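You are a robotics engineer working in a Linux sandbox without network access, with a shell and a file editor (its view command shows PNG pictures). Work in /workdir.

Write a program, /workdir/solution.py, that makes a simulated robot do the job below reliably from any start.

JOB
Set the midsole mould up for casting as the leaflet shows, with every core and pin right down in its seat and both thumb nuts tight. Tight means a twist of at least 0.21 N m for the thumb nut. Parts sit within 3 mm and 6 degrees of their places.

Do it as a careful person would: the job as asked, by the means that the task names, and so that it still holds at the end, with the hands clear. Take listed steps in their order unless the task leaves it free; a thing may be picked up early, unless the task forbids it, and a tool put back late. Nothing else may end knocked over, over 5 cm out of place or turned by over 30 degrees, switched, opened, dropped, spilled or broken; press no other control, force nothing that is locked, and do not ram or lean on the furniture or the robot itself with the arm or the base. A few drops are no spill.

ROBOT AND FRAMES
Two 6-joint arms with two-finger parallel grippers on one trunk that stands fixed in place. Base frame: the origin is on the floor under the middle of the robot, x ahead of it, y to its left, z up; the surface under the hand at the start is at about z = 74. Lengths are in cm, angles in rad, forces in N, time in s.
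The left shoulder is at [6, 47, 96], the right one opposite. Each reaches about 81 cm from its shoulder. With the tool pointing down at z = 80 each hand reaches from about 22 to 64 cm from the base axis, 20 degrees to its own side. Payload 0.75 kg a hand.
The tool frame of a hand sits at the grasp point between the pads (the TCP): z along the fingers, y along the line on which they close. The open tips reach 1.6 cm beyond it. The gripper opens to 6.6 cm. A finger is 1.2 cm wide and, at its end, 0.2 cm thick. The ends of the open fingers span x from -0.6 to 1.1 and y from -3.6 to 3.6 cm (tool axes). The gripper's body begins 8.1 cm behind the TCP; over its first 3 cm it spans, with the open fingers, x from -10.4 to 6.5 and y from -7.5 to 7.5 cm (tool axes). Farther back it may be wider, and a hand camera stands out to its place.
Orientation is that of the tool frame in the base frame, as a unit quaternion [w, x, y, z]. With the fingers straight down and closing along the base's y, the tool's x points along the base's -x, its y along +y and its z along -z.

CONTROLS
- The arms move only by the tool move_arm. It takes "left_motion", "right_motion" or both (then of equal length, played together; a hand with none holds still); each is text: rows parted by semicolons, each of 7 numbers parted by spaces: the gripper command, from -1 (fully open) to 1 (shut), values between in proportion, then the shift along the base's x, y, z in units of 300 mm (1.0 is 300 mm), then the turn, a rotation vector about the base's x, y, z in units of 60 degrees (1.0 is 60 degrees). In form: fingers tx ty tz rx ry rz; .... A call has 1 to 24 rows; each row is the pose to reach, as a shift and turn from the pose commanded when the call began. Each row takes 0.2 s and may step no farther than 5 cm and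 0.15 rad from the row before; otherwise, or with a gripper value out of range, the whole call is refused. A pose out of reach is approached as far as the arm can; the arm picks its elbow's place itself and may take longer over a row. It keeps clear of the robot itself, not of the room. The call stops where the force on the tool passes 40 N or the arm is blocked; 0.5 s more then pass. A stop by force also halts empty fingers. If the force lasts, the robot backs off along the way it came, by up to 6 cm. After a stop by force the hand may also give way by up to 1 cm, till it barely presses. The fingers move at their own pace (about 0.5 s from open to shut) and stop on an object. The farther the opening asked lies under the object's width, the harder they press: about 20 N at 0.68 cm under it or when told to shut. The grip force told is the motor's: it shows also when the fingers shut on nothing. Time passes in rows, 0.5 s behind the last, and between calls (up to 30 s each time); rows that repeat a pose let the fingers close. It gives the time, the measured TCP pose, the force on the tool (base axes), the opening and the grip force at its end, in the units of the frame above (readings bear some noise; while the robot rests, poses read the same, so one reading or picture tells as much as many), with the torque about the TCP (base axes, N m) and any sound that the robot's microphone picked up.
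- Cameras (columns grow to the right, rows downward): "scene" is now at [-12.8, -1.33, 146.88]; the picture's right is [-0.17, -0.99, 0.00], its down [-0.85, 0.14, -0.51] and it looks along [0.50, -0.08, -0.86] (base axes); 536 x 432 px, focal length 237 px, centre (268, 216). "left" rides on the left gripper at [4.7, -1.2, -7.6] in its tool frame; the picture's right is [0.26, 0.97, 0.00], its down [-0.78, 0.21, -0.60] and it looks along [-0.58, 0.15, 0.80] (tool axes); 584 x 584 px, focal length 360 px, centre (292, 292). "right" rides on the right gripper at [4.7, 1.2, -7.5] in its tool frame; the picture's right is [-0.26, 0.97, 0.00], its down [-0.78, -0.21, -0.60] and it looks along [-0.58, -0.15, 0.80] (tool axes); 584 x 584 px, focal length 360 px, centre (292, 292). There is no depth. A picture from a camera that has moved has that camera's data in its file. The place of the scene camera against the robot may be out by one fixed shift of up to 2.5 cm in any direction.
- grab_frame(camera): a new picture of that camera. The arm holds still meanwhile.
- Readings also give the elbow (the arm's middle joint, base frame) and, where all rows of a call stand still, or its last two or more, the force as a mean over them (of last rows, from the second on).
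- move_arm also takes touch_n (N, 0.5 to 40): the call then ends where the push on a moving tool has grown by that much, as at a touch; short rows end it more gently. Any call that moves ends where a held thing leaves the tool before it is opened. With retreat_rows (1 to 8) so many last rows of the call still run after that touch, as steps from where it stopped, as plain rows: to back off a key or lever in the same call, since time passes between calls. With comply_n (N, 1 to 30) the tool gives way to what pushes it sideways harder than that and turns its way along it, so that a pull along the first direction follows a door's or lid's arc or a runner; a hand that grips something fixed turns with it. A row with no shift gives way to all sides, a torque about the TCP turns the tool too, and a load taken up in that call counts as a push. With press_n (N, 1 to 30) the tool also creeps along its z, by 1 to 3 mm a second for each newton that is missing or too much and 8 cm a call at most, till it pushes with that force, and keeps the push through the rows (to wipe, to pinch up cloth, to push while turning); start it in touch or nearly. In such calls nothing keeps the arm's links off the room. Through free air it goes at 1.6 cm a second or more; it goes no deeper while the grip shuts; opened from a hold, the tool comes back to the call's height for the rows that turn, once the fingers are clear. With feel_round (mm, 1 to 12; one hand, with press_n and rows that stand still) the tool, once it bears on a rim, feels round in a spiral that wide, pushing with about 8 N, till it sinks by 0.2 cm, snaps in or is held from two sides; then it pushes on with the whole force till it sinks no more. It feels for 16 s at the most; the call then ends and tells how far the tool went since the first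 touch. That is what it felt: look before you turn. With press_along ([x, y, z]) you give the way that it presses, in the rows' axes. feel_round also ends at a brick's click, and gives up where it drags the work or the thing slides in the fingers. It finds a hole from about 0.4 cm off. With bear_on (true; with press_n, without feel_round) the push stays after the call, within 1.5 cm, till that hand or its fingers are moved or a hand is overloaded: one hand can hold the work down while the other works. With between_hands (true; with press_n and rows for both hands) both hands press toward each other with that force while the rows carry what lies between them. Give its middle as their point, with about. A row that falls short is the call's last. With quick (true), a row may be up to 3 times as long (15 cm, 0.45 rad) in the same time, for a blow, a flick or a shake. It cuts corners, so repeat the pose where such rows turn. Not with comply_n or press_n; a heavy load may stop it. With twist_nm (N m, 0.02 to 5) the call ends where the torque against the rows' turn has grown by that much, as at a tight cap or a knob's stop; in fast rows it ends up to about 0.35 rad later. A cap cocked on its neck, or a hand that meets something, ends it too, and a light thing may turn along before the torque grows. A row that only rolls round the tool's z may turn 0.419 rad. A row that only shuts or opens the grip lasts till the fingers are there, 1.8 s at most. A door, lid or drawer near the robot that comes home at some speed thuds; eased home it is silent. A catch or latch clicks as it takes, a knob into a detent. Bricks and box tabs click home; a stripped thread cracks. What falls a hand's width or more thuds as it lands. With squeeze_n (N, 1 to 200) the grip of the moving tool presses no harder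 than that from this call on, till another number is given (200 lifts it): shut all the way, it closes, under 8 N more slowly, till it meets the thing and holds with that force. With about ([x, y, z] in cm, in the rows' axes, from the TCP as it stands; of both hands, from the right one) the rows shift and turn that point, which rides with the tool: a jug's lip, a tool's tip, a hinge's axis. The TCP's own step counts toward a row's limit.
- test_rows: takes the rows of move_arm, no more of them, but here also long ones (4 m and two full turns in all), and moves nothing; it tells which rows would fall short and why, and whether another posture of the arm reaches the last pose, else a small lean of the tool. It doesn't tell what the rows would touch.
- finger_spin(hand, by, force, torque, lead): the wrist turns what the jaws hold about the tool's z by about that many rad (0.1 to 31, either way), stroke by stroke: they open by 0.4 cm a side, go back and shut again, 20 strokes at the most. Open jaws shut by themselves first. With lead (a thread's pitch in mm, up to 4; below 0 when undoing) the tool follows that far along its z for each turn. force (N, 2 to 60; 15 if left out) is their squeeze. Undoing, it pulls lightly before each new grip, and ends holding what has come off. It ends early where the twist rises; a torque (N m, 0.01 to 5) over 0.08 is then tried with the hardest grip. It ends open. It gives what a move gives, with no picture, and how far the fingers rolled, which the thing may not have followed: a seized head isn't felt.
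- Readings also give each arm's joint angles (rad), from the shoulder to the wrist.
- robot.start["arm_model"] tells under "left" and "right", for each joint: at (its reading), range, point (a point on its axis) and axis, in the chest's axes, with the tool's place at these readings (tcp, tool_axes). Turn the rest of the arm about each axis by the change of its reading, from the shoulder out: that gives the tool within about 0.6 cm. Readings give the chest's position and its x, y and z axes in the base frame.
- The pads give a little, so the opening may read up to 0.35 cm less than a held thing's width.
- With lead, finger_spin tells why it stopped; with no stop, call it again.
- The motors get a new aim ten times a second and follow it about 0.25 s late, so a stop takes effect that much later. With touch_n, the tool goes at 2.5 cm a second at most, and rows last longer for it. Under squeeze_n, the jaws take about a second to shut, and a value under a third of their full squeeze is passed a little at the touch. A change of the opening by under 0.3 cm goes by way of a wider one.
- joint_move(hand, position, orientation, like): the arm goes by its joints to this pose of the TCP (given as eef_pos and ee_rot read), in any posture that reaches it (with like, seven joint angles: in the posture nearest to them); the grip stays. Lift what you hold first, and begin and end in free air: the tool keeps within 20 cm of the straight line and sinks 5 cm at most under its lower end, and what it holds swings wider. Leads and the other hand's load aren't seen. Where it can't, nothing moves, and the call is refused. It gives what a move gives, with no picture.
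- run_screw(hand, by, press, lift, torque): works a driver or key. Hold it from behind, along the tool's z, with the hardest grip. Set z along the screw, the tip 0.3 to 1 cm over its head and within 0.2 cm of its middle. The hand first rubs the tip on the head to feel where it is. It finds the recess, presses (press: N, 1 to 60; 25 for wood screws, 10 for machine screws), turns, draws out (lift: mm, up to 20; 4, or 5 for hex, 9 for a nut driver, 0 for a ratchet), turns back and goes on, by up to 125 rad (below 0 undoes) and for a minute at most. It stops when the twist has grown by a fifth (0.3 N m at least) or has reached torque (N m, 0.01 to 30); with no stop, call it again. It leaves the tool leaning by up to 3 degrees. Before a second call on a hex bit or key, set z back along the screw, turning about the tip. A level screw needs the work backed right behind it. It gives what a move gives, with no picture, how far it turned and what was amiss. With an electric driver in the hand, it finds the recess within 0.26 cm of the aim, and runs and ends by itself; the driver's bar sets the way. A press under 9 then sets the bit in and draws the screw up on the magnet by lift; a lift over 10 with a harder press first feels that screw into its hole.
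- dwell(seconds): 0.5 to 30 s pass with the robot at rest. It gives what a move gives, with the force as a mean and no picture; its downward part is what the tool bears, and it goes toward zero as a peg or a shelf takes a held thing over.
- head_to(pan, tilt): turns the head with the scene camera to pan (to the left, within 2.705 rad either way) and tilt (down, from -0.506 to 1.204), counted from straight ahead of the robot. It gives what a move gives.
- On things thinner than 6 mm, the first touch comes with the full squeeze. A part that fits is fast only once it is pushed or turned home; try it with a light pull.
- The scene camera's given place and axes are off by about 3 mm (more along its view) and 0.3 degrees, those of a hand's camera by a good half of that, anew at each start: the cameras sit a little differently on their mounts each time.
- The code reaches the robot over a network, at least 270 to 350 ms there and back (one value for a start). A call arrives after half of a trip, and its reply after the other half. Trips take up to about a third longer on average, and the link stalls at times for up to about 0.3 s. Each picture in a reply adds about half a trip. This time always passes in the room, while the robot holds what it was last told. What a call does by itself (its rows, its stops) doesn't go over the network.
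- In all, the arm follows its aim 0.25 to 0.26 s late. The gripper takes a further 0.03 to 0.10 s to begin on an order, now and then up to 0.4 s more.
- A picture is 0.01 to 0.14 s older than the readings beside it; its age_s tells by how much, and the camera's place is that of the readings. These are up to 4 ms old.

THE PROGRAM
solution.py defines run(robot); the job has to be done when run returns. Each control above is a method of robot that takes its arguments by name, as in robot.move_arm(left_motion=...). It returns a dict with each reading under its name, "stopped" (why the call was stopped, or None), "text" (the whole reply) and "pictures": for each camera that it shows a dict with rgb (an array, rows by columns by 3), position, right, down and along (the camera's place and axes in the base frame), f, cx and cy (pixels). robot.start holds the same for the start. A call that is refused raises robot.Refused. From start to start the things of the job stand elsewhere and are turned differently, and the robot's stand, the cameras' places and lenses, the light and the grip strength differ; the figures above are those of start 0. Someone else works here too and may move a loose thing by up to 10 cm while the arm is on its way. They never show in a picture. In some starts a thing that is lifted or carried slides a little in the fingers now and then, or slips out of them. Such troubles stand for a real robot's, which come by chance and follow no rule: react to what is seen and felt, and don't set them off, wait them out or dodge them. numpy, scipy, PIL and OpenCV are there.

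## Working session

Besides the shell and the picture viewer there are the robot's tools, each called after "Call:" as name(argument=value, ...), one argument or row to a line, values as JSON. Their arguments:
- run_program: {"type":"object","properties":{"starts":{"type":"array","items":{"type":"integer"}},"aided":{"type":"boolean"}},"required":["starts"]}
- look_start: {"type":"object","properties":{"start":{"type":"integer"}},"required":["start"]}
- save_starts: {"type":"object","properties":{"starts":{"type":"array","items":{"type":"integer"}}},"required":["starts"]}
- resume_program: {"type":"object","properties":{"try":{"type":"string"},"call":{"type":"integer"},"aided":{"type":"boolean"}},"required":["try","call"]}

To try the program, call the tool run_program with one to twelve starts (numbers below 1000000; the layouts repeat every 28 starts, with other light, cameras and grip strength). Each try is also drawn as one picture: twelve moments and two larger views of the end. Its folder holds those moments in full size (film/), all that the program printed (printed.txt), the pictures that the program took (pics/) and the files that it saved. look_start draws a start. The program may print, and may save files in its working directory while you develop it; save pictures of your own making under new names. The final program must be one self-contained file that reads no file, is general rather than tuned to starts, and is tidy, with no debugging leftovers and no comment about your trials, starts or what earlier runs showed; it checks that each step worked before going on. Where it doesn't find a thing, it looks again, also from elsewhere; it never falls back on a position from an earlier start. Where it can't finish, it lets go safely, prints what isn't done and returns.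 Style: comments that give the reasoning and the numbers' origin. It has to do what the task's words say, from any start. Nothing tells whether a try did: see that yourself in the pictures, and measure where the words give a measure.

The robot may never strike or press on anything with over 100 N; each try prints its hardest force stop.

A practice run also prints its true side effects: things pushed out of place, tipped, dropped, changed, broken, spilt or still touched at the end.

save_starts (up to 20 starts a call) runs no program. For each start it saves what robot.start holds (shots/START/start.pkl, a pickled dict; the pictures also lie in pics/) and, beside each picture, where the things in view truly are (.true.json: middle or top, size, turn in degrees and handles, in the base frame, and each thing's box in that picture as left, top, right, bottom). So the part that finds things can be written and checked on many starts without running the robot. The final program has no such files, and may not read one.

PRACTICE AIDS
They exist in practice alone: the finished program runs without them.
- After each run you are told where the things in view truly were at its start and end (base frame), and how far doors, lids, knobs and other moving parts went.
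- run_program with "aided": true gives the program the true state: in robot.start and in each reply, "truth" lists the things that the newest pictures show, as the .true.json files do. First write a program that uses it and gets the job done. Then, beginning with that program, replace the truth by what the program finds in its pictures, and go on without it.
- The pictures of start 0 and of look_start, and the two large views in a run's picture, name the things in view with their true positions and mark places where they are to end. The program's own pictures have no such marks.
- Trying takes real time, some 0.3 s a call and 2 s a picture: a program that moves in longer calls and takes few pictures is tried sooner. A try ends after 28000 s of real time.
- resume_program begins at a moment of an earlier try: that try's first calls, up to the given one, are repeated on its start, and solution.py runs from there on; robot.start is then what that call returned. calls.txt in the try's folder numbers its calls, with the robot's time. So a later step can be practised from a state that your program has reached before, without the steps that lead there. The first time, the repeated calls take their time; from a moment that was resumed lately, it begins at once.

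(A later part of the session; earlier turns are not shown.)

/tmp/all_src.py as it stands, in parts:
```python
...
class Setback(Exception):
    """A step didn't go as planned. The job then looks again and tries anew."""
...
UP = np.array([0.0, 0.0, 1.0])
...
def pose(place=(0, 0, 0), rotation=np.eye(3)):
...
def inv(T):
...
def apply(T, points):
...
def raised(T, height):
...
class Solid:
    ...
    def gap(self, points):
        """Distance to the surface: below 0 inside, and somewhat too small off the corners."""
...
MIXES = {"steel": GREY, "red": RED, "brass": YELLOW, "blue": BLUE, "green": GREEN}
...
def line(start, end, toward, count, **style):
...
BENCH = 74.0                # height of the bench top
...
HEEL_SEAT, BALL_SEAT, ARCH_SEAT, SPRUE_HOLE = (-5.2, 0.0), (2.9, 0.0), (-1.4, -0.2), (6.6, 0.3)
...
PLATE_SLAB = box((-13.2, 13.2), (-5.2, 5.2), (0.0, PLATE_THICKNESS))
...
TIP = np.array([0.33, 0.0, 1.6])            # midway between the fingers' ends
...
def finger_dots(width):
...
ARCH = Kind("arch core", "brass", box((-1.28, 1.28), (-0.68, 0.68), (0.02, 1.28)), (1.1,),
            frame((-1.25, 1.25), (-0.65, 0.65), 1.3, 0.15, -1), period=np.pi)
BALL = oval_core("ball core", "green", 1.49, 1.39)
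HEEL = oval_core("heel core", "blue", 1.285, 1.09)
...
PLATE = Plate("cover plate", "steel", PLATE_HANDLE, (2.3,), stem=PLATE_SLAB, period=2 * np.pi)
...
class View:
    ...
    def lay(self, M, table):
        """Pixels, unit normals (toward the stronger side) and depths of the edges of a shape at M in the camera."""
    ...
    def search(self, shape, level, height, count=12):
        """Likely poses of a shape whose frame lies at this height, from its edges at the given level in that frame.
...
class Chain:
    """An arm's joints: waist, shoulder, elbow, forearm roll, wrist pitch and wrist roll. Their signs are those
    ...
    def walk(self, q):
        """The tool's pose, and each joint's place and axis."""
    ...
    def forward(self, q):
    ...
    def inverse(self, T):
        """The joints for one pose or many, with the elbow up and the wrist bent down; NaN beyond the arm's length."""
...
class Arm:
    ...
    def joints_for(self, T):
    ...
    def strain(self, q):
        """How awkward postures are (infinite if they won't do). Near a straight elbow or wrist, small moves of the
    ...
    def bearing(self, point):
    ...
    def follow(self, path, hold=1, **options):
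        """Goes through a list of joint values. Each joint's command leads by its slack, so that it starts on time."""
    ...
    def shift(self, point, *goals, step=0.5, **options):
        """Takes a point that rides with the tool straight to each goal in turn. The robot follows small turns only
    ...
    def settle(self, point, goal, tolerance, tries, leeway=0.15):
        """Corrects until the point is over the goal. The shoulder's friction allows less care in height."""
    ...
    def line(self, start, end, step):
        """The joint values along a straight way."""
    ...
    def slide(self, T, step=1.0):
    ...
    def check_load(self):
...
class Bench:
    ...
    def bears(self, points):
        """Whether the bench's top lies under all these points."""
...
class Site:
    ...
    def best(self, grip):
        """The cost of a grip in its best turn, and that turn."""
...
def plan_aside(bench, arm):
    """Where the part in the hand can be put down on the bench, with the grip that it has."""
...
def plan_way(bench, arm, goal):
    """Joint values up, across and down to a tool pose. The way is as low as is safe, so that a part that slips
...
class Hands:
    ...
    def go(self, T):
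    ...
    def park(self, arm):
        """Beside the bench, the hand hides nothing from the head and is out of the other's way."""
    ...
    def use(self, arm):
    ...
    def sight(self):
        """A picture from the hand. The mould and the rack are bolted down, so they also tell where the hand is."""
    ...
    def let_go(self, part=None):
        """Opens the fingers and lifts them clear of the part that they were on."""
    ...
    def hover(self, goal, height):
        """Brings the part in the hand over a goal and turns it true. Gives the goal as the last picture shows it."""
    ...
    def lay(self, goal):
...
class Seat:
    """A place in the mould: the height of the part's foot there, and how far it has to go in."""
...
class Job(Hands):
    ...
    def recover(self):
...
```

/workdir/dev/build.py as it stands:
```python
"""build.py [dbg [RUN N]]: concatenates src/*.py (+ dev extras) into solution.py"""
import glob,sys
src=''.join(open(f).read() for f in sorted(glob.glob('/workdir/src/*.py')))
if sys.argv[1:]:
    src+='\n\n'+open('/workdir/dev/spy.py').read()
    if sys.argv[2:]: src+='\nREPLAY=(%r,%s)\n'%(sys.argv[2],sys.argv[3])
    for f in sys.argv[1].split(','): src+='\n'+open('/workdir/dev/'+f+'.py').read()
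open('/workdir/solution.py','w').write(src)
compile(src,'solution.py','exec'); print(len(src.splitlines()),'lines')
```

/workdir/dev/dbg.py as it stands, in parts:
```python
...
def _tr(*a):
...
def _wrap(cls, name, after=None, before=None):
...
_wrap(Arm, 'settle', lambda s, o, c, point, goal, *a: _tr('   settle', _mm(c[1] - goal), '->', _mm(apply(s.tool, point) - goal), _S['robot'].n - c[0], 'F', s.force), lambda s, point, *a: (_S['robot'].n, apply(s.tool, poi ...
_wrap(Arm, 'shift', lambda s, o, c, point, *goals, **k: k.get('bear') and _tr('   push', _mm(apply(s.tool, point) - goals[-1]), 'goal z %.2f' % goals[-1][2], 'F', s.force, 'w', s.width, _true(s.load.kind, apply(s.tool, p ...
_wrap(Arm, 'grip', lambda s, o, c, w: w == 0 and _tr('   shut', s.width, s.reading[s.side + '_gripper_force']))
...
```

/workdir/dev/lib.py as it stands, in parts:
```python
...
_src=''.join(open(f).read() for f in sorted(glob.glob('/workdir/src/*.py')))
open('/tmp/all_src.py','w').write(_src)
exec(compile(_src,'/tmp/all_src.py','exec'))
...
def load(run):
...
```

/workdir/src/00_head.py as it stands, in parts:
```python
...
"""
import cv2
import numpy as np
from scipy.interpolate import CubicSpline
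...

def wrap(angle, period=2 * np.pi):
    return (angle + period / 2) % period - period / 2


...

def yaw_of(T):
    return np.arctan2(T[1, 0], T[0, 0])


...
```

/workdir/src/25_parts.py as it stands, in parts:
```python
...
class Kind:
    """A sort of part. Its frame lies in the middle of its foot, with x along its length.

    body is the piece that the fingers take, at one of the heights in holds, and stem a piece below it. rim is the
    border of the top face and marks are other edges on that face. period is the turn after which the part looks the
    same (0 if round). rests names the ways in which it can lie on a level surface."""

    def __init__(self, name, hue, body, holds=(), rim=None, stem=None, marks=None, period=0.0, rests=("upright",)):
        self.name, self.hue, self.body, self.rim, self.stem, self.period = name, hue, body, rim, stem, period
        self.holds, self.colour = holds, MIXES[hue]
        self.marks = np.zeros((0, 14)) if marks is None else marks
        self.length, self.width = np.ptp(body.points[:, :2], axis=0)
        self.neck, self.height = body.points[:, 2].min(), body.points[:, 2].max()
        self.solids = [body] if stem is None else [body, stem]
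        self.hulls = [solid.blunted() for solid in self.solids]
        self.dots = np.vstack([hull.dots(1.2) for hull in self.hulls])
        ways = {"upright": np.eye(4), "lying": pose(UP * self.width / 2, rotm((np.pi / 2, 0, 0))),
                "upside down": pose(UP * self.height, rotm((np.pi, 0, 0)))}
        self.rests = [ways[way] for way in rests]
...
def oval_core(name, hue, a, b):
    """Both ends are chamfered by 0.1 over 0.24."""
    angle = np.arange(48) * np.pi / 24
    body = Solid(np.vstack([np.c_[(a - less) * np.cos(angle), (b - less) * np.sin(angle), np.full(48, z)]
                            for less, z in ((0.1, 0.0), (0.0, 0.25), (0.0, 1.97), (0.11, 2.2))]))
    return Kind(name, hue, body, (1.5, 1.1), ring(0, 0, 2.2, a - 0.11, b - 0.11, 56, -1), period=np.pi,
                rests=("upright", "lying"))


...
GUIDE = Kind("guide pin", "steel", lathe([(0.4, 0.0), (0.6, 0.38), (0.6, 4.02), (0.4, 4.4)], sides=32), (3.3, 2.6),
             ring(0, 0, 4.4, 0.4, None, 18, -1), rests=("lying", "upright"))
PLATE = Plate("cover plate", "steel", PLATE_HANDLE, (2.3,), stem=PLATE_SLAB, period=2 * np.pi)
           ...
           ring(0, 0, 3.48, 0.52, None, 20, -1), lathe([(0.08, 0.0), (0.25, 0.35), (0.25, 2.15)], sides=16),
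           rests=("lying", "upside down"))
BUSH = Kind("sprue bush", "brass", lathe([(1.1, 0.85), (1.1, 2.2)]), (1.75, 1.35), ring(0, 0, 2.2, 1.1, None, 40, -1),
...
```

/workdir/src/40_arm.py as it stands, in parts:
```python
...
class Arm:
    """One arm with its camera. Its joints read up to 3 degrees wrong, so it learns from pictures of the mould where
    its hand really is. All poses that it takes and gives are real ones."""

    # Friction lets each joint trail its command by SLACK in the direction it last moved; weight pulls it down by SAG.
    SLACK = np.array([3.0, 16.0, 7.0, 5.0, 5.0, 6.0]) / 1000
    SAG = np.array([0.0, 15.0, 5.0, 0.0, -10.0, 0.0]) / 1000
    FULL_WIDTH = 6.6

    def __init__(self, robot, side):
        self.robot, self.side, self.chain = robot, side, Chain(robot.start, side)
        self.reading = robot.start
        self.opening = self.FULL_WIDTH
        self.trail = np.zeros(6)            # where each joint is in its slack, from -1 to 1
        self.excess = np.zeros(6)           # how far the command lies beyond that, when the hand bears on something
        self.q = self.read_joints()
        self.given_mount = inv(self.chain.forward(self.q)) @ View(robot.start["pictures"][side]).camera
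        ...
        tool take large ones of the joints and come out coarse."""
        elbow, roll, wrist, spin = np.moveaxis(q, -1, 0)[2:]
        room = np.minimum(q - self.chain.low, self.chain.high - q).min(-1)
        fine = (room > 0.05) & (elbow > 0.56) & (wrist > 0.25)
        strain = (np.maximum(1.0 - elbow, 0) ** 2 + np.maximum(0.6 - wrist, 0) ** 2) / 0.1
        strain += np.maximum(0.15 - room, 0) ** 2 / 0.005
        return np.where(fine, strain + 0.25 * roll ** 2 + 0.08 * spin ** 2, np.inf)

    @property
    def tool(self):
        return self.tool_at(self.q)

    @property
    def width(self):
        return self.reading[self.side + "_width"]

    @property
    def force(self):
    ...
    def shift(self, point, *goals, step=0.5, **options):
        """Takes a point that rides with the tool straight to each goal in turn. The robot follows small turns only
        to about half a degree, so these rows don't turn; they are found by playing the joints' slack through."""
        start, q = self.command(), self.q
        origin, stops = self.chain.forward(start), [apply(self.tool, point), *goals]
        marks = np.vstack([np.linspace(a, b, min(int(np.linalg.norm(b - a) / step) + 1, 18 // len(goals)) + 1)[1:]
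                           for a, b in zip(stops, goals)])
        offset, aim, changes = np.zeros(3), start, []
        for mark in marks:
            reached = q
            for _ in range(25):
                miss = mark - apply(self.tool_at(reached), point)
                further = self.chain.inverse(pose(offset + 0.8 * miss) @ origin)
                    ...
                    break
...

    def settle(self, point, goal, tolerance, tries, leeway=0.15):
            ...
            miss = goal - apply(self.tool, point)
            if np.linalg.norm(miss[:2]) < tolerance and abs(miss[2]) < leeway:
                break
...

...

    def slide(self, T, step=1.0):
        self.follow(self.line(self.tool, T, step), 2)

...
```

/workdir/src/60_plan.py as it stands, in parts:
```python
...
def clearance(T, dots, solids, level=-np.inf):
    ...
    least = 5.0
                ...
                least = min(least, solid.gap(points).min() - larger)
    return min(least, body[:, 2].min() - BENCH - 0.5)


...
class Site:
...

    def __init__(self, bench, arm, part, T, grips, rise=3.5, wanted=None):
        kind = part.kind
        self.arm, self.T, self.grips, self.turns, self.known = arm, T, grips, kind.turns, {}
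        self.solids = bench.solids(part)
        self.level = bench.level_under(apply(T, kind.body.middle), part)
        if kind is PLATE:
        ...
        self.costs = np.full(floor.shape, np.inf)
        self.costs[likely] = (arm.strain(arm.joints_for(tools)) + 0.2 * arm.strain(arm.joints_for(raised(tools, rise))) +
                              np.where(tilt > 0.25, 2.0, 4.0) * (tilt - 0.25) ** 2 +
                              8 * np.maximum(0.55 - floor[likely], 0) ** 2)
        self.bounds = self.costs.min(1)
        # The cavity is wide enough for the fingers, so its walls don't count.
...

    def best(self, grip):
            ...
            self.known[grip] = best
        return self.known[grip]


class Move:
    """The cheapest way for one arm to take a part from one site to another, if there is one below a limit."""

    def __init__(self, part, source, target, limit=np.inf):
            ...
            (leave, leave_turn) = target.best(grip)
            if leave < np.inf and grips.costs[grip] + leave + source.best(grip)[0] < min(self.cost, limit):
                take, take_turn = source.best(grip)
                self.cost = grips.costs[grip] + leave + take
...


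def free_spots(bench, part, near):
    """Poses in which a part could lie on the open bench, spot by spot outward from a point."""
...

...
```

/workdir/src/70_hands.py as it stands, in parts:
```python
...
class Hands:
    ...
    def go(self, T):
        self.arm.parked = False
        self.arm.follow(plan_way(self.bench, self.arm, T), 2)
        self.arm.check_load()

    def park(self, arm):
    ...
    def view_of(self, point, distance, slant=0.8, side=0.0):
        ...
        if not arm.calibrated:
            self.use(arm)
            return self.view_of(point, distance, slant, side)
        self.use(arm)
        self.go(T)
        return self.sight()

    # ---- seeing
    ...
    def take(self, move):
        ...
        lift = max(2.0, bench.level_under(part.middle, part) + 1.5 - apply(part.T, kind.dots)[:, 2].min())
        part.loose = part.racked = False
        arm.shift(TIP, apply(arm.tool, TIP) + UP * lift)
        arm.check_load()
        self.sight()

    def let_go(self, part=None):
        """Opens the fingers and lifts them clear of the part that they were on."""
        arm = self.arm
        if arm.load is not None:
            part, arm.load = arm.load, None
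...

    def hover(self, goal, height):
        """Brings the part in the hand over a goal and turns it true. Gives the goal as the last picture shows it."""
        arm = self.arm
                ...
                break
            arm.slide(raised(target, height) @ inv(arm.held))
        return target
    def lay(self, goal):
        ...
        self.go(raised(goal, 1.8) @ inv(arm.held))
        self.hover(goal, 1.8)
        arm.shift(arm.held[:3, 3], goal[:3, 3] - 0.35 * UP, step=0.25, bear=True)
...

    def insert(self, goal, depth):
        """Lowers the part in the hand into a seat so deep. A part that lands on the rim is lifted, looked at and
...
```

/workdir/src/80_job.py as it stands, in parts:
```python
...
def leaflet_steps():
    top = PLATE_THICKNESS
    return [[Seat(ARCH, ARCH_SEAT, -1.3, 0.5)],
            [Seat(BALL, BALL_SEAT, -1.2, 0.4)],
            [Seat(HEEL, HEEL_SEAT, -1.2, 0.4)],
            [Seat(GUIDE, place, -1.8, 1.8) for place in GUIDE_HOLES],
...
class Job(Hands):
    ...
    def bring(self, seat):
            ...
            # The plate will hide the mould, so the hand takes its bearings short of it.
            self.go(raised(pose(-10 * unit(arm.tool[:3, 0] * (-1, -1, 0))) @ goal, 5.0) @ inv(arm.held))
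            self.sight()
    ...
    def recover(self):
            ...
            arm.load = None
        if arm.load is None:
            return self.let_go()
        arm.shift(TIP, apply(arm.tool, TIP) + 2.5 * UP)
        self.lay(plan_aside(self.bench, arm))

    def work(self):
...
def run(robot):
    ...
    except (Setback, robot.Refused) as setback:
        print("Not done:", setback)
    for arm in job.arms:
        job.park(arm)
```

View /workdir/view/a.png

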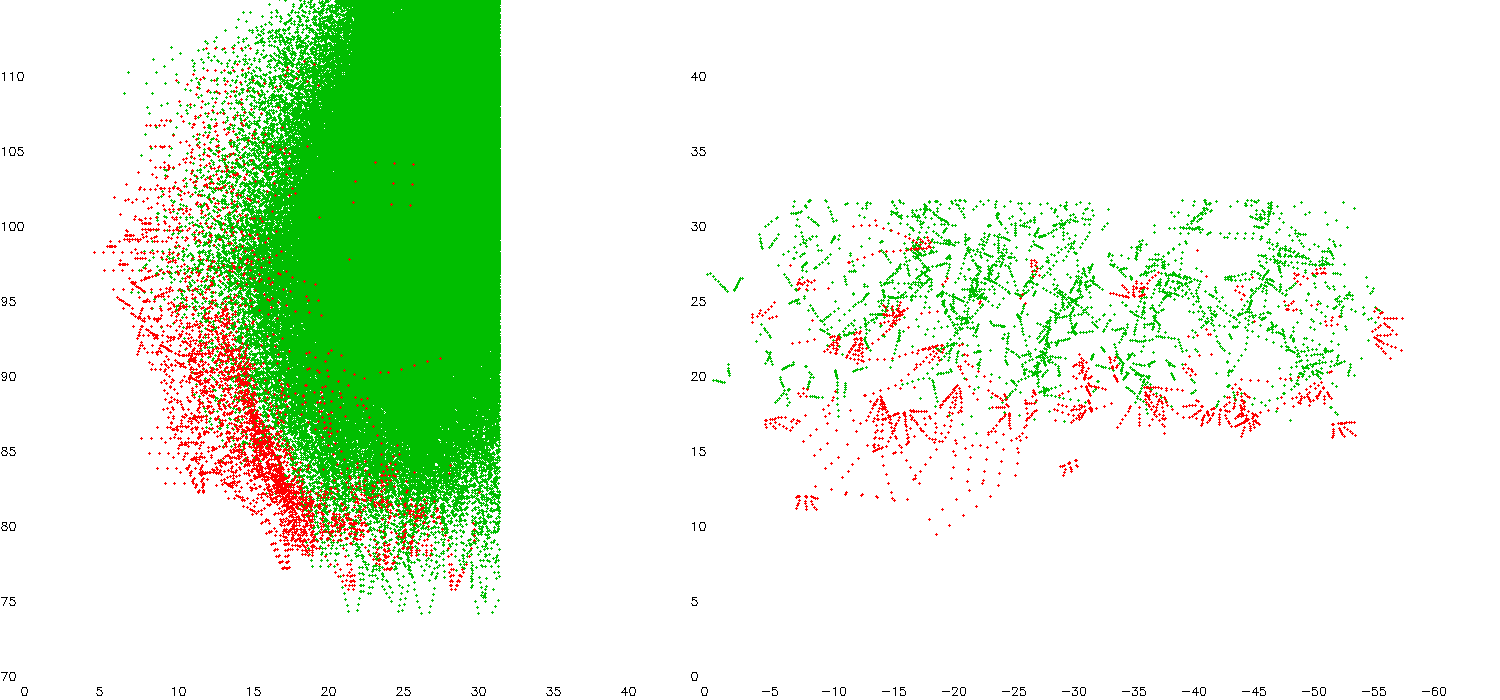

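```bash
cd /workdir; cat > dev/j5.py <<'E'
exec(open('/workdir/dev/lib.py').read())
import re,itertools
res,body=pickle.load(open('runs/024_start0/probe.pkl','rb'))
good,bad=[],[]
for P,o in res:
    m=re.search(r'short: row ([\d, ]+)',o); k=int(m.group(1).split(',')[0])-1 if m else len(P)
    good+=P[max(0,k-3):k]
    if m: bad.append(P[k])
dots=np.vstack([body,finger_dots(6.6)])
G=np.array([apply(T,dots) for T in good]); B=np.array([apply(T,dots) for T in bad])
out=[]
for X,Z,R,H in itertools.product(np.arange(14,22,1.0),np.arange(80,96,2.0),np.arange(6,16,1.0),(94,100)):
    f=lambda P:(((P[...,0]<X)&(P[...,2]<Z))|((np.hypot(P[...,0]-6,P[...,1]+47)<R)&(P[...,2]<H))).any(1)
    out.append(((~f(B)).sum(),f(G).sum(),X,Z,R,H))
for miss in range(0,5): print(sorted([o for o in out if o[0]<=miss],key=lambda o:o[1])[:2])
print(len(G),len(B))
X,Z,R,H=sorted([o for o in out if o[0]<=3],key=lambda o:o[1])[0][2:]
f=lambda P:(((P[...,0]<X)&(P[...,2]<Z))|((np.hypot(P[...,0]-6,P[...,1]+47)<R)&(P[...,2]<H))).any(1)
ch=Chain(load('024_start0')[0]['out'],'right')
for T,P in zip(bad,B):
    if not f(P[None])[0]: print(T[:3,3],ch.inverse(T),P[P[:,0].argmin()])
E
python3 dev/j5.py
```

```text
[(np.int64(0), np.int64(39), np.float64(17.0), np.float64(88.0), np.float64(6.0), 94), (np.int64(0), np.int64(39), np.float64(17.0), np.float64(88.0), np.float64(7.0), 94)]
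[(np.int64(1), np.int64(37), np.float64(17.0), np.float64(86.0), np.float64(10.0), 94), (np.int64(0), np.int64(39), np.float64(17.0), np.float64(88.0), np.float64(6.0), 94)]
[(np.int64(2), np.int64(24), np.float64(17.0), np.float64(86.0), np.float64(9.0), 94), (np.int64(2), np.int64(30), np.float64(18.0), np.float64(84.0), np.float64(10.0), 94)]
[(np.int64(2), np.int64(24), np.float64(17.0), np.float64(86.0), np.float64(9.0), 94), (np.int64(3), np.int64(30), np.float64(16.0), np.float64(88.0), np.float64(9.0), 94)]
[(np.int64(4), np.int64(17), np.float64(18.0), np.float64(84.0), np.float64(9.0), 94), (np.int64(4), np.int64(24), np.float64(17.0), np.float64(86.0), np.float64(8.0), 100)]
330 49
[ 22.82  -37.209  80.095] [ 0.16  -0.031  2.751  0.793  0.513 -2.166] [ 15.344 -37.978  88.463]
[ 22.018 -40.887  83.832] [ 0.777 -0.157  2.668 -0.472  0.859  1.885] [ 13.72  -40.91   93.716]
```

```bash
cd /workdir; grep -E "insert|push|settle|load " runs/021_start20/trace.txt | sed -e 's/TRUE/T/' -e 's/  */ /g' | awk '/insert at/{p=1} p{print} /inserted/{p=0}' | cut -c1-150 | sed -n '1,22p;58,100p'
```

```text
 20 0 insert at [-1.4 -0.2 -1.3]
 24 0 load 0.96/32 vs grip [0.1 0.1 0.3] lean 1.7 yaw 90.5 T [42.9, -6.0, 78.4] y90 t4
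 26 0 load 0.95/31 vs grip [0. 0.1 0.3] lean 0.2 yaw 89.3 T [43.3, -5.7, 79.1] y89 t3
 31 79 settle [ 1.1 -1.3 -0.4] -> [-0.1 0.3 1.6] 4 F [ 2.2 3. -0.5]
 32 82 push [-0. 0.1 1.8] goal z 76.16 F [-0.5 1.3 2.3] w 1.29 T [43.3, -5.6, 77.3] y89 t3
 32 82 inserted
 65 0 insert at [ 2.9 0. -1.2]
 68 0 load 0.82/41 vs grip [ 0.4 0. -0.1] lean 1.5 yaw 90.0 T [42.8, -10.0, 78.8] y-88 t2
 70 0 load 0.86/41 vs grip [ 0.5 -0. -0.2] lean 0.2 yaw 89.6 T [43.7, -10.1, 79.3] y-88 t0
 75 158 settle [-1.7 0.4 0.1] -> [-1.5 -0.9 -0.7] 4 F [ 7.4 7.3 -2.5]
 76 161 push [-0.3 -0.2 0.4] goal z 76.25 F [3.7 4.8 8. ] w 2.62 T [43.4, -9.9, 77.5] y-88 t1
 76 161 inserted
 92 0 insert at [-5.2 0. -1.2]
 95 0 load 0.82/49 vs grip [ 0.1 0.2 -0.2] lean 1.1 yaw 90.0 T [43.3, -1.9, 78.7] y93 t1
 98 214 settle [-0.8 -1.4 -2.9] -> [-0.2 -0. 0. ] 2 F [-5.7 -6.2 0.9]
 99 216 push [ 0.3 -0. 1.4] goal z 76.22 F [-7.4 -7.8 3.7] w 2.06 T [43.6, -1.7, 77.5] y93 t2
 99 216 inserted
 109 0 insert at [-7.8 3.9 -1.8]
 112 0 load 0.73/38 vs grip [0.2 0.1 0. ] lean 1.4 yaw 45.0 T [47.3, 0.7, 80.6] y1 t1
 116 253 settle [-0.7 -1.1 -0.3] -> [ 0. 0.4 -0.8] 3 F [-7.1 -8.1 0.3]
 117 255 push [2.2 2.6 4.8] goal z 77.22 F [2.5 4.5 5.2] w 1.05 T [47.7, 1.1, 79.9] y1 t4
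 118 257 push [1.3 1.5 1.6] goal z 77.02 F [1.6 3.7 1.4] w 1.05 T [47.5, 1.0, 79.4] y0 t9
 380 867 settle [-1.8 0.6 -3.2] -> [-0.2 0.2 -0.8] 2 F [-5.4 -3.6 1.8]
 381 869 push [1.3 4.6 5.6] goal z 79.05 F [-0.6 1.1 11.7] w 2.69 T [43.7, -18.1, 80.5] y92 t12
 381 869 inserted
```

```bash
cd /workdir; cat > dev/ed.py <<'E'
import glob
def sub(prefix,old,new):
    f=glob.glob('/workdir/src/'+prefix+'*.py')[0]; s=open(f).read()
    assert s.count(old)==1,(prefix,s.count(old),old[:80])
    open(f,'w').write(s.replace(old,new))
def block(prefix,first,nxt,new):
    """replace from the line starting with `first` up to (not including) `nxt`"""
    f=glob.glob('/workdir/src/'+prefix+'*.py')[0]; s=open(f).read()
    assert s.count(first)==1,(prefix,s.count(first),first)
    a=s.index(first); b=len(s) if nxt is None else s.index(nxt,a+1)
    open(f,'w').write(s[:a]+new+s[b:])
E
cp -r src /tmp/src_021
cat > /tmp/e1.py <<'E'
exec(open('/workdir/dev/ed.py').read())
sub('00','''def yaw_of(T):''','''def heading(angle):
    return np.array([np.cos(angle), np.sin(angle), 0.0])


def yaw_of(T):''')
sub('40','''    FULL_WIDTH = 6.6
''','''    # The wrist's small motors yield about seven times as far to a torque as the large ones.
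    SOFTNESS = np.array([1.0, 1.0, 1.0, 7.0, 7.0, 7.0])
    # With the plate in the hand, the shoulder stalls where outreach() passes 134. It then only holds or sinks.
    LIFTING_REACH = 130.0
    FULL_WIDTH = 6.6
''')
sub('40','''    @property
    def tool(self):''','''    def outreach(self, q):
        """How far the elbow, the wrist and the tool stand out from the shoulder, added up. With the plate, about
        as much weight hangs on each of the three."""
        (upper, fore, hand), (_, shoulder, elbow, roll, wrist, _) = self.chain.lengths, np.moveaxis(q, -1, 0)
        pitch = shoulder + elbow
        return (3 * upper * np.sin(shoulder + self.chain.crook) + 2 * fore * np.sin(pitch) +
                hand * (np.sin(pitch) * np.cos(wrist) + np.cos(pitch) * np.sin(wrist) * np.cos(roll)))

    @property
    def overloaded(self):
        return self.load is not None and self.load.kind is PLATE and self.outreach(self.q) > self.LIFTING_REACH + 2

    def lowered(self, T):
        """T, or as far under it as it takes to get there without raising a shoulder that is overloaded."""
        while self.overloaded and self.joints_for(T)[1] < self.q[1] - 0.003:
            T = raised(T, -0.05)
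        return T

    def give(self, point):
        """How a point on the hand gives way for each cm that it is pushed up: mostly outward, by about half."""
        _, places, axes = self.chain.walk(self.q)
        slope = np.cross(axes, apply(self.chain.forward(self.q), point) - places)
        motion = (self.SOFTNESS * slope[:, 2]) @ slope
        return motion / motion[2]

    @property
    def tool(self):''')
sub('40','''        origin, stops = self.chain.forward(start), [apply(self.tool, point), *goals]
        marks = np.vstack([np.linspace(a, b, min(int(np.linalg.norm(b - a) / step) + 1, 18 // len(goals)) + 1)[1:]
                           for a, b in zip(stops, goals)])
''','''        origin, here = self.chain.forward(start), apply(self.tool, point)
        if not options.get("bear"):
            goals = [apply(self.lowered(pose(goal - here) @ self.tool), point) for goal in goals]
        marks = np.vstack([np.linspace(a, b, min(int(np.linalg.norm(b - a) / step) + 1, 9) + 1)[1:]
                           for a, b in zip([here, *goals], goals)])
''')
sub('40','''tolerance and abs(miss[2]) < leeway:''','''tolerance and (abs(miss[2]) < leeway or self.overloaded):''')
sub('40','''    def slide(self, T, step=1.0):
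        self.follow(self.line(self.tool, T, step), 2)''','''    def slide(self, T, step=1.0):
        self.follow(self.line(self.tool, self.lowered(T), step), 2)''')

sub('60','''    return min(least, body[:, 2].min() - BENCH - 0.5)''','''    # The robot keeps its hands off its own deck, which lies behind x = 17 and under z = 88.
    deck = min(np.maximum(points[:, 0] - 16.8, points[:, 2] - 87.8).min() for points in (fingers, body))
    return min(least, deck, body[:, 2].min() - BENCH - 0.5)''')
sub('60','''    def __init__(self, bench, arm, part, T, grips, rise=3.5, wanted=None):
        kind = part.kind
        self.arm, self.T, self.grips, self.turns, self.known = arm, T, grips, kind.turns, {}
''','''    def __init__(self, bench, arm, part, T, grips, rise=3.5, wanted=None):
        kind = part.kind
        self.bench, self.arm, self.part, self.T = bench, arm, part, T
        self.grips, self.turns, self.known = grips, kind.turns, {}
''')
sub('60','''        self.costs[likely] = (arm.strain(arm.joints_for(tools)) + 0.2 * arm.strain(arm.joints_for(raised(tools, rise))) +
                              np.where(tilt > 0.25, 2.0, 4.0) * (tilt - 0.25) ** 2 +
                              8 * np.maximum(0.55 - floor[likely], 0) ** 2)
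''','''        q = arm.joints_for(tools)
        self.costs[likely] = (arm.strain(q) + 0.2 * arm.strain(arm.joints_for(raised(tools, rise))) +
                              np.where(tilt > 0.25, 2.0, 4.0) * (tilt - 0.25) ** 2 +
                              8 * np.maximum(0.55 - floor[likely], 0) ** 2 +
                              0.08 * np.fmax(arm.outreach(q) - arm.LIFTING_REACH, 0) * (kind is PLATE))
''')
sub('60','''        return self.known[grip]
''','''        return self.known[grip]

    def can_lift(self, grip):
        return (self.part.kind is not PLATE or
                plan_drag(self.bench, self.arm, self.part, self.T, self.tools[grip, 0]) is not None)
''')
sub('60','''            if leave < np.inf and grips.costs[grip] + leave + source.best(grip)[0] < min(self.cost, limit):
''','''            if (leave < np.inf and grips.costs[grip] + leave + source.best(grip)[0] < min(self.cost, limit) and
                    source.can_lift(grip)):
''')
sub('60','''def free_spots(''','''def plan_drag(bench, arm, part, T, tool):
    """The shortest free way to slide the plate from T to where the shoulder can lift it; None if there is none."""
    solids, dots = bench.solids(part), apply(T, part.kind.dots)
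    dots = dots[dots[:, 2] > T[2, 3] + 0.3]

    def gaps(way):
        return np.array([solid.gap(dots + way).min() for solid in solids])

    needed = np.minimum(gaps(0 * UP) - 0.1, 1.5)
    directions = [-heading(arm.bearing(tool[:3, 3]) + turn) for turn in (0, 0.4, -0.4, 0.8, -0.8, 1.2, -1.2)]
    for length in np.arange(0, 15, 1.0):
        for direction in directions:
            way = length * direction
            if (arm.outreach(arm.joints_for(pose(way) @ tool)) < arm.LIFTING_REACH and
                    bench.bears(apply(T, 0.6 * PLATE_SLAB.points) + way) and
                    all((gaps(part_way * direction) > needed).all() for part_way in np.arange(length, 0, -1.5))):
                return way
    return None


def free_spots(''')

sub('70','''        self.arm.parked = False
        self.arm.follow(plan_way(self.bench, self.arm, T), 2)
        self.arm.check_load()
''','''        arm, path = self.arm, plan_way(self.bench, self.arm, T)
        arm.parked = False
        arm.follow(path, 2)
        arm.check_load()
        if np.abs(arm.q - path[-1]).max() > 0.15:
            raise Setback(f"the {arm.side} arm didn't get where it was sent")
''')
sub('70','''        part.loose = part.racked = False
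        arm.shift(TIP, apply(arm.tool, TIP) + UP * lift)
''','''        part.loose = part.racked = False
        if arm.overloaded:
            way = plan_drag(bench, arm, part, part.T, arm.tool)
            if way is None:
                raise Setback("the cover plate lies too far out to be lifted")
            arm.follow(arm.line(arm.tool, pose(way) @ arm.tool, 0.7), 2)
        # The plate's weight bends the arm down by about 1 cm.
        arm.shift(TIP, apply(arm.tool, TIP) + UP * (lift + (kind is PLATE)))
''')
block('70','    def insert(self, goal, depth):',None,'''    def sink(self, target, depth):
        """Feels the part in the hand down into a seat so deep, and tells whether it got there. The joints push with
        about 1 N for each mm that the command lies too deep, and 8 N upset a part in the fingers, so it goes by
        short steps. Where it is held up, it circles more and more widely."""
        arm, foot = self.arm, self.arm.held[:3, 3]
        left, stalls = depth, 0
        goals = [target + UP * depth, target + UP * depth - 0.25 * arm.give(foot) + 0.1 * (arm.give(foot) - UP)]
        while stalls < 5:
            arm.shift(foot, *goals, step=0.2, bear=True)
            before, left = left, apply(arm.tool, foot)[2] - target[2]
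            if left < 0.1 or (left < 0.22 and stalls):
                return True
            stalls = 0 if left < before - 0.12 else stalls + 1
            left = min(left, before)
            goals = [target + UP * (left - 0.25) - 0.2 * arm.give(foot)]
            if stalls:
                middle = target + UP * left - 0.3 * arm.give(foot)
                goals = [middle + 0.07 * stalls * heading(angle) for angle in 2 * stalls + np.arange(0, 7, 0.6)] + [middle]
        return False

    def insert(self, goal, depth):
        """Lowers the part in the hand into a seat so deep. If it doesn't go in, it is lifted and looked at again."""
        arm, kind = self.arm, self.arm.load.kind
        # An overloaded arm can mend a miss only outward, so the plate comes in a little short.
        short = 0.5 * (kind is PLATE) * heading(arm.bearing(goal[:3, 3]))
        self.go(pose(UP * (depth + 1.5) - short) @ goal @ inv(arm.held))
        for _ in range(5):
            target = self.hover(goal, UP * (depth + 1.2) - short / 2)[:3, 3]
            foot, above = arm.held[:3, 3], target + UP * (depth + 0.45)
            arm.shift(foot, above)
            arm.settle(foot, above, kind.play / 2, 4, 0.25)
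            if self.sink(target, depth):
                return
            arm.shift(foot, target + UP * (depth + 1.0))
            arm.check_load()
        raise Setback(f"the {kind.name} doesn't go in")

    def put_away(self):
        """Gets rid of what is in the hand: on a free spot of the bench, or else on what lies right under it."""
        arm = self.arm
        try:
            if not arm.overloaded:
                arm.shift(TIP, apply(arm.tool, TIP) + 2.5 * UP)
                return self.lay(plan_aside(self.bench, arm))
        except Setback:
            pass
        with suppress(Setback):
            height = np.inf
            while apply(arm.tool, TIP)[2] < height - 0.15:
                height = apply(arm.tool, TIP)[2]
                arm.shift(TIP, apply(arm.tool, TIP) - 0.6 * UP, bear=True)
        self.let_go()
''')
sub('00','import cv2\n','from contextlib import suppress\n\nimport cv2\n')
sub('70','''    def hover(self, goal, height):
        """Brings the part in the hand over a goal and turns it true. Gives the goal as the last picture shows it."""''','''    def hover(self, goal, offset):
        """Turns the part in the hand true, at an offset from its goal. Gives the goal as the last picture shows it."""''')
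sub('70','arm.slide(raised(target, height) @ inv(arm.held))','arm.slide(pose(offset) @ target @ inv(arm.held))')
sub('70','self.hover(goal, 1.8)','self.hover(goal, 1.8 * UP)')
sub('70','''        self.use(arm)
        self.go(T)
        return self.sight()''','''        self.use(arm)
        try:
            self.go(T)
        except Setback:
            return None
        return self.sight()''')
sub('25','''    same (0 if round). rests names the ways in which it can lie on a level surface."""

    def __init__(self, name, hue, body, holds=(), rim=None, stem=None, marks=None, period=0.0, rests=("upright",)):
        self.name, self.hue, self.body, self.rim, self.stem, self.period = name, hue, body, rim, stem, period
        self.holds, self.colour = holds, MIXES[hue]
''','''    same (0 if round). rests names the ways in which it can lie on a level surface. play is how far from the middle
    of its seat it still finds its way in."""

    def __init__(self, name, hue, body, holds=(), rim=None, stem=None, marks=None, period=0.0, rests=("upright",),
                 play=0.08):
        self.name, self.hue, self.body, self.rim, self.stem, self.period = name, hue, body, rim, stem, period
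        self.holds, self.colour, self.play = holds, MIXES[hue], play
''')
sub('25','''                rests=("upright", "lying"))
''','''                rests=("upright", "lying"), play=0.12)
''')
sub('25','rests=("lying", "upright"))','rests=("lying", "upright"), play=0.16)')
sub('25','period=2 * np.pi)','period=2 * np.pi, play=0.22)')
sub('25','rests=("lying", "upside down"))','rests=("lying", "upside down"), play=0.16)')
sub('80','''Seat(ARCH, ARCH_SEAT, -1.3, 0.5)''','Seat(ARCH, ARCH_SEAT, -1.4, 0.6)')
sub('80','''Seat(BALL, BALL_SEAT, -1.2, 0.4)''','Seat(BALL, BALL_SEAT, -1.4, 0.6)')
sub('80','''Seat(HEEL, HEEL_SEAT, -1.2, 0.4)''','Seat(HEEL, HEEL_SEAT, -1.4, 0.6)')
sub('80','@ goal, 5.0) @ inv(arm.held))','@ goal, 6.5) @ inv(arm.held))')
sub('80','''        if arm.load is None:
            return self.let_go()
        arm.shift(TIP, apply(arm.tool, TIP) + 2.5 * UP)
        self.lay(plan_aside(self.bench, arm))
''','''        with suppress(Setback):
            self.let_go() if arm.load is None else self.put_away()
''')
sub('80','''        print("Not done:", setback)
    for arm in job.arms:
        job.park(arm)''','''        print("Gave up:", setback)
        job.recover()
    left = [seat.kind.name for seats in job.steps for seat in seats if not seat.done]
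    if left:
        print("Not done:", ", ".join(left))
    for arm in job.arms:
        with suppress(Setback, robot.Refused):
            job.park(arm)''')
E
python3 /tmp/e1.py && sed -i "s/_wrap(Arm, 'shift', lambda s, o, c, point, \*goals, \*\*k: k.get('bear') and _tr('   push', /_wrap(Arm, 'shift', lambda s, o, c, point, *goals, **k: k.get('bear') and _tr('   push' if len(goals) < 4 else '   circle', /" dev/dbg.py && cat >> dev/dbg.py <<'E'
_wrap(Hands, 'sink', lambda s, o, c, t, d: _tr('  sink', s.arm.load.kind.name, o, _S['robot'].n - c), lambda s, t, d: (_tr('  mouth at %.2f floor %.2f' % (t[2] + d, t[2]), 'give', s.arm.give(s.arm.held[:3, 3]).round(2), 'reach %.0f' % s.arm.outreach(s.arm.q)), _S['robot'].n)[1])
E
python3 dev/build.py dbg; sed -n 1,35p dev/p1.py | cut -c1-220
```

```text
2246 lines
exec(open('/workdir/dev/lib.py').read())
import time
class R: pass
KINDS={k.name:k for k in COLOURED+[GUIDE,PLATE]}
def mock(n):
    r=R(); r.start=pickle.load(open(f'/workdir/shots/{n}/start.pkl','rb')); job=Job(r); B=job.bench
    things={}
    for f in glob.glob(f'/workdir/shots/{n}/pics/*.true.json'):
        for t in json.load(open(f))['things']: things[(t['name'],tuple(t['centre']))]=t
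    things=list(things.values()); gp=np.array([t['centre'] for t in things if t['name']=='guide pin'])
    B.mould=upright([gp[:,0].max()-2.7,gp[:,1].min()+36.6,77.8],-np.pi/2); B.rack=B.mould@pose((29,.5,-1.4)); B.leaflet=upright((B.mould[0,3]+11.5,-12,74),-np.pi/2)
    G=View.GRID; B.top=(G[...,0]>B.mould[0,3]-22)&(G[...,0]<B.mould[0,3]+40)&(G[...,1]>-68)&(G[...,1]<42)
    B.parts=[Part(k,B.rack@pose(p),racked=True) for k,p in RACK_PLACES]
    for t in things:
        if t['name'] in KINDS and 'pin' not in t['name']: B.parts.append(Part(KINDS[t['name']],upright((*t['centre'][:2],74),np.radians(t['yaw']))))
    for a in job.arms: a.calibrated=True
    return job
def desc(arm,T):
    q=arm.joints_for(T); return 'tilt%5.2f az%5.2f st%4.1f'%(-np.arcsin(T[2,0]),np.arctan2(-T[0,1],T[1,1]),arm.strain(q))
if __name__=='__main__':
  for n in map(int,sys.argv[1:]):
    job=mock(n); B=job.bench; print('start',n,B.mould[:3,3])
    for seats in job.steps:
        for seat in sorted(seats,key=lambda s:-apart(B.mould@s.offset,pose(job.arms[0].chain.shoulder))):
            for k in range(3):
                parts=job.at_hand(seat.kind)
                if not parts: print('  none',seat.kind.name); break
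                t=time.time(); m=plan_move(B,job.arms,parts,B.mould@seat.offset,seat.depth+1.4)
                if m is None: print('  FAIL',seat.kind.name,seat.offset[:2,3],'%.1fs'%(time.time()-t)); break
                print('  %-11s'%seat.kind.name,'%5.1f%5.1f'%tuple(seat.offset[:2,3]),m.arm.side[0],'cost %.1f'%m.cost,'|',desc(m.arm,m.part.T@m.take_turn@m.grip),'|',desc(m.arm,m.goal@m.grip),'tip',apply(m.grip,TIP).roun
                m.part.T=m.goal; m.part.racked=False
                if m.final:
                    m.part.loose=False
                    if seat.kind is NUT: m.part.T=raised(m.goal,-THREAD)
                    break
```

```bash
cd /workdir; python3 - <<'E'
exec(open('/workdir/dev/ed.py').read())
sub('70',"target + UP * depth - 0.25 * arm.give(foot) + 0.1 * (arm.give(foot) - UP)]","target + UP * (depth - 0.1) - 0.15 * arm.give(foot)]")
E
sed -i "s#open('/tmp/all_src.py','w').write(_src)#import os; open('/tmp/all_src%d.py'%os.getpid(),'w').write(_src); os.replace('/tmp/all_src%d.py'%os.getpid(),'/tmp/all_src.py')#" dev/lib.py
nproc; time (seq 0 27 | OMP_NUM_THREADS=1 xargs -P 8 -I{} sh -c 'python3 dev/p1.py {} > /tmp/p1_{}.txt 2>&1'); for n in $(seq 0 27); do grep -E "FAIL|none|Error|cover|cost ([6-9]|[0-9][0-9])" /tmp/p1_$n.txt | sed "s/^/$n/" | grep -vE "thumb nut.*RELAY" | cut -c1-150; done | awk '{k=$1" "$2; if(c[k]++<2) print}' | head -70
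```

```text
2
0  cover plate   0.0  0.0 r cost 2.6 | tilt 0.44 az-0.03 st 0.2 | tilt 0.44 az-0.00 st 0.1 tip [-1.8  0.3  1.6]  0.4s
1  cover plate   0.0  0.0 r cost 3.3 | tilt 0.52 az 0.03 st 0.3 | tilt 0.52 az-0.00 st 0.2 tip [-1.8  0.4  1.6]  1.1s
2  cover plate   0.0  0.0 r cost 2.2 | tilt 0.44 az 0.09 st 0.2 | tilt 0.44 az-0.00 st 0.1 tip [-1.8  0.3  1.6]  3.1s
3  cover plate   0.0  0.0 l cost 1.4 | tilt 0.17 az 2.98 st 0.5 | tilt 0.17 az-0.00 st 0.1 tip [-1.8  0.1  1.5] RELAY [32.99   0.004] 2.9s
3  cover plate   0.0  0.0 r cost 2.3 | tilt 0.44 az-0.00 st 0.2 | tilt 0.44 az-0.00 st 0.1 tip [-1.8  0.3  1.6]  0.5s
4  cover plate   0.0  0.0 l cost 1.3 | tilt 0.17 az 3.05 st 0.5 | tilt 0.17 az-0.00 st 0.1 tip [-1.8  0.1  1.5] RELAY [33.01   0.009] 1.0s
4  cover plate   0.0  0.0 r cost 2.3 | tilt 0.44 az-0.00 st 0.2 | tilt 0.44 az-0.00 st 0.1 tip [-1.8  0.3  1.6]  0.4s
5  cover plate   0.0  0.0 r cost 3.4 | tilt 0.52 az-0.02 st 0.3 | tilt 0.52 az-0.00 st 0.2 tip [-1.8  0.4  1.6]  0.3s
6  cover plate   0.0  0.0 r cost 2.6 | tilt 0.44 az-0.02 st 0.2 | tilt 0.44 az-0.00 st 0.1 tip [-1.8  0.3  1.6]  0.4s
7  cover plate   0.0  0.0 r cost 2.7 | tilt 0.44 az-0.02 st 0.2 | tilt 0.44 az-0.00 st 0.1 tip [-1.8  0.3  1.6]  0.3s
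8  FAIL arch core [-1.4 -0.2] 0.1s
8  cover plate   0.0  0.0 r cost 5.0 | tilt 0.70 az-0.05 st 0.4 | tilt 0.70 az-0.00 st 0.5 tip [-1.8  0.5  1.7]  0.4s
8  core pin     -5.0  1.8 r cost 7.2 | tilt 0.87 az 1.57 st 0.5 | tilt-0.70 az-3.14 st 0.4 tip [0. 0. 3.] RELAY [41.98  -0.004] 51.6s
8  core pin     -5.0  1.8 l cost 7.5 | tilt-0.70 az-3.14 st 0.4 | tilt 0.87 az-0.59 st 0.9 tip [0. 0. 3.]  15.4s
9  cover plate   0.0  0.0 r cost 2.2 | tilt 0.35 az-0.10 st 0.2 | tilt 0.35 az-0.00 st 0.1 tip [-1.8  0.3  1.5]  0.3s
10  arch core    -1.4 -0.2 r cost 6.6 | tilt 0.26 az 0.30 st 1.0 | tilt 0.26 az-0.00 st 0.1 tip [0.  0.  1.1]  3.5s
10  cover plate   0.0  0.0 r cost 1.9 | tilt 0.35 az 0.03 st 0.2 | tilt 0.35 az-0.00 st 0.1 tip [-1.8  0.3  1.5]  1.4s
10  none sprue bush
11  FAIL arch core [-1.4 -0.2] 0.1s
11  cover plate   0.0  0.0 r cost 5.0 | tilt 0.70 az-0.03 st 0.4 | tilt 0.70 az-0.00 st 0.5 tip [-1.8  0.5  1.7]  0.4s
11  core pin     -5.0  1.8 r cost 7.2 | tilt 0.87 az 1.57 st 0.5 | tilt-0.70 az-3.14 st 0.4 tip [0. 0. 3.] RELAY [41.97  0.  ] 45.8s
11  core pin     -5.0  1.8 l cost 7.5 | tilt-0.70 az-3.14 st 0.4 | tilt 0.87 az-0.59 st 0.9 tip [0. 0. 3.]  15.4s
12  none arch core
12  cover plate   0.0  0.0 r cost 1.2 | tilt 0.35 az-0.02 st 0.2 | tilt 0.35 az-0.00 st 0.1 tip [-1.8  0.3  1.5]  0.2s
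12  FAIL sprue bush [6.6 0.3] 136.6s
13  cover plate   0.0  0.0 r cost 2.2 | tilt 0.44 az 0.07 st 0.2 | tilt 0.44 az-0.00 st 0.1 tip [-1.8  0.3  1.6]  1.7s
14  cover plate   0.0  0.0 r cost 3.3 | tilt 0.52 az 0.10 st 0.3 | tilt 0.52 az-0.00 st 0.2 tip [-1.8  0.4  1.6]  0.3s
15  cover plate   0.0  0.0 r cost 1.9 | tilt 0.35 az 0.09 st 0.2 | tilt 0.35 az-0.00 st 0.1 tip [-1.8  0.3  1.5]  1.4s
16  cover plate   0.0  0.0 l cost 0.9 | tilt 0.17 az-0.02 st 0.1 | tilt 0.17 az-0.00 st 0.1 tip [-1.8  0.1  1.5] RELAY [33.01  -0.004] 0.8s
16  cover plate   0.0  0.0 r cost 2.3 | tilt 0.44 az-0.00 st 0.2 | tilt 0.44 az-0.00 st 0.1 tip [-1.8  0.3  1.6]  0.4s
17  cover plate   0.0  0.0 r cost 3.7 | tilt 0.52 az-0.00 st 0.5 | tilt 0.52 az-0.00 st 0.2 tip [-1.8  0.4  1.6]  0.4s
18  cover plate   0.0  0.0 r cost 2.6 | tilt 0.44 az-0.02 st 0.2 | tilt 0.44 az-0.00 st 0.1 tip [-1.8  0.3  1.6]  1.3s
19  FAIL arch core [-1.4 -0.2] 0.2s
19  cover plate   0.0  0.0 r cost 9.8 | tilt 0.79 az-0.05 st 2.9 | tilt 0.79 az-0.00 st 0.3 tip [-1.8  0.   2.3]  1.2s
19  core pin     -5.0  1.8 r cost 7.2 | tilt 0.87 az 1.57 st 0.5 | tilt-0.70 az-3.14 st 0.4 tip [0. 0. 3.] RELAY [41.98  0.  ] 55.2s
19  core pin     -5.0  1.8 l cost 7.5 | tilt-0.70 az-3.14 st 0.4 | tilt 0.87 az-0.59 st 0.9 tip [0. 0. 3.]  11.8s
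20  cover plate   0.0  0.0 r cost 1.3 | tilt 0.35 az 0.07 st 0.2 | tilt 0.35 az-0.00 st 0.1 tip [-1.8  0.3  1.5]  2.0s
21  cover plate   0.0  0.0 r cost 3.1 | tilt 0.26 az 2.95 st 0.4 | tilt 0.26 az-0.00 st 0.1 tip [-1.8  0.2  1.5]  2.5s
21  FAIL sprue bush [6.6 0.3] 113.9s
22  cover plate   0.0  0.0 l cost 0.9 | tilt 0.17 az-0.21 st 0.1 | tilt 0.17 az-0.00 st 0.1 tip [-1.8  0.1  1.5] RELAY [33.02   0.004] 6.2s
22  cover plate   0.0  0.0 r cost 2.3 | tilt 0.44 az-0.00 st 0.2 | tilt 0.44 az-0.00 st 0.1 tip [-1.8  0.3  1.6]  0.3s
22  none thumb nut
23  arch core    -1.4 -0.2 r cost 7.1 | tilt 0.44 az-0.24 st 0.8 | tilt 0.44 az-0.00 st 0.2 tip [0.  0.  1.1]  4.8s
23  cover plate   0.0  0.0 r cost 2.2 | tilt 0.35 az-0.10 st 0.2 | tilt 0.35 az-0.00 st 0.1 tip [-1.8  0.3  1.5]  0.5s
24  cover plate   0.0  0.0 r cost 6.2 | tilt 0.44 az 0.09 st 2.7 | tilt 0.44 az-0.00 st 0.2 tip [-1.8  0.3  1.6]  3.6s
25  cover plate   0.0  0.0 r cost 1.3 | tilt 0.35 az 0.03 st 0.2 | tilt 0.35 az-0.00 st 0.1 tip [-1.8  0.3  1.5]  1.6s
26  cover plate   0.0  0.0 r cost 2.2 | tilt 0.44 az-0.05 st 0.2 | tilt 0.44 az-0.00 st 0.1 tip [-1.8  0.3  1.6]  0.5s
27  cover plate   0.0  0.0 r cost 2.4 | tilt 0.44 az 0.02 st 0.2 | tilt 0.44 az-0.00 st 0.1 tip [-1.8  0.3  1.6]  0.2s
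real	3m40.757s
user	6m37.441s
sys	0m4.732s
```

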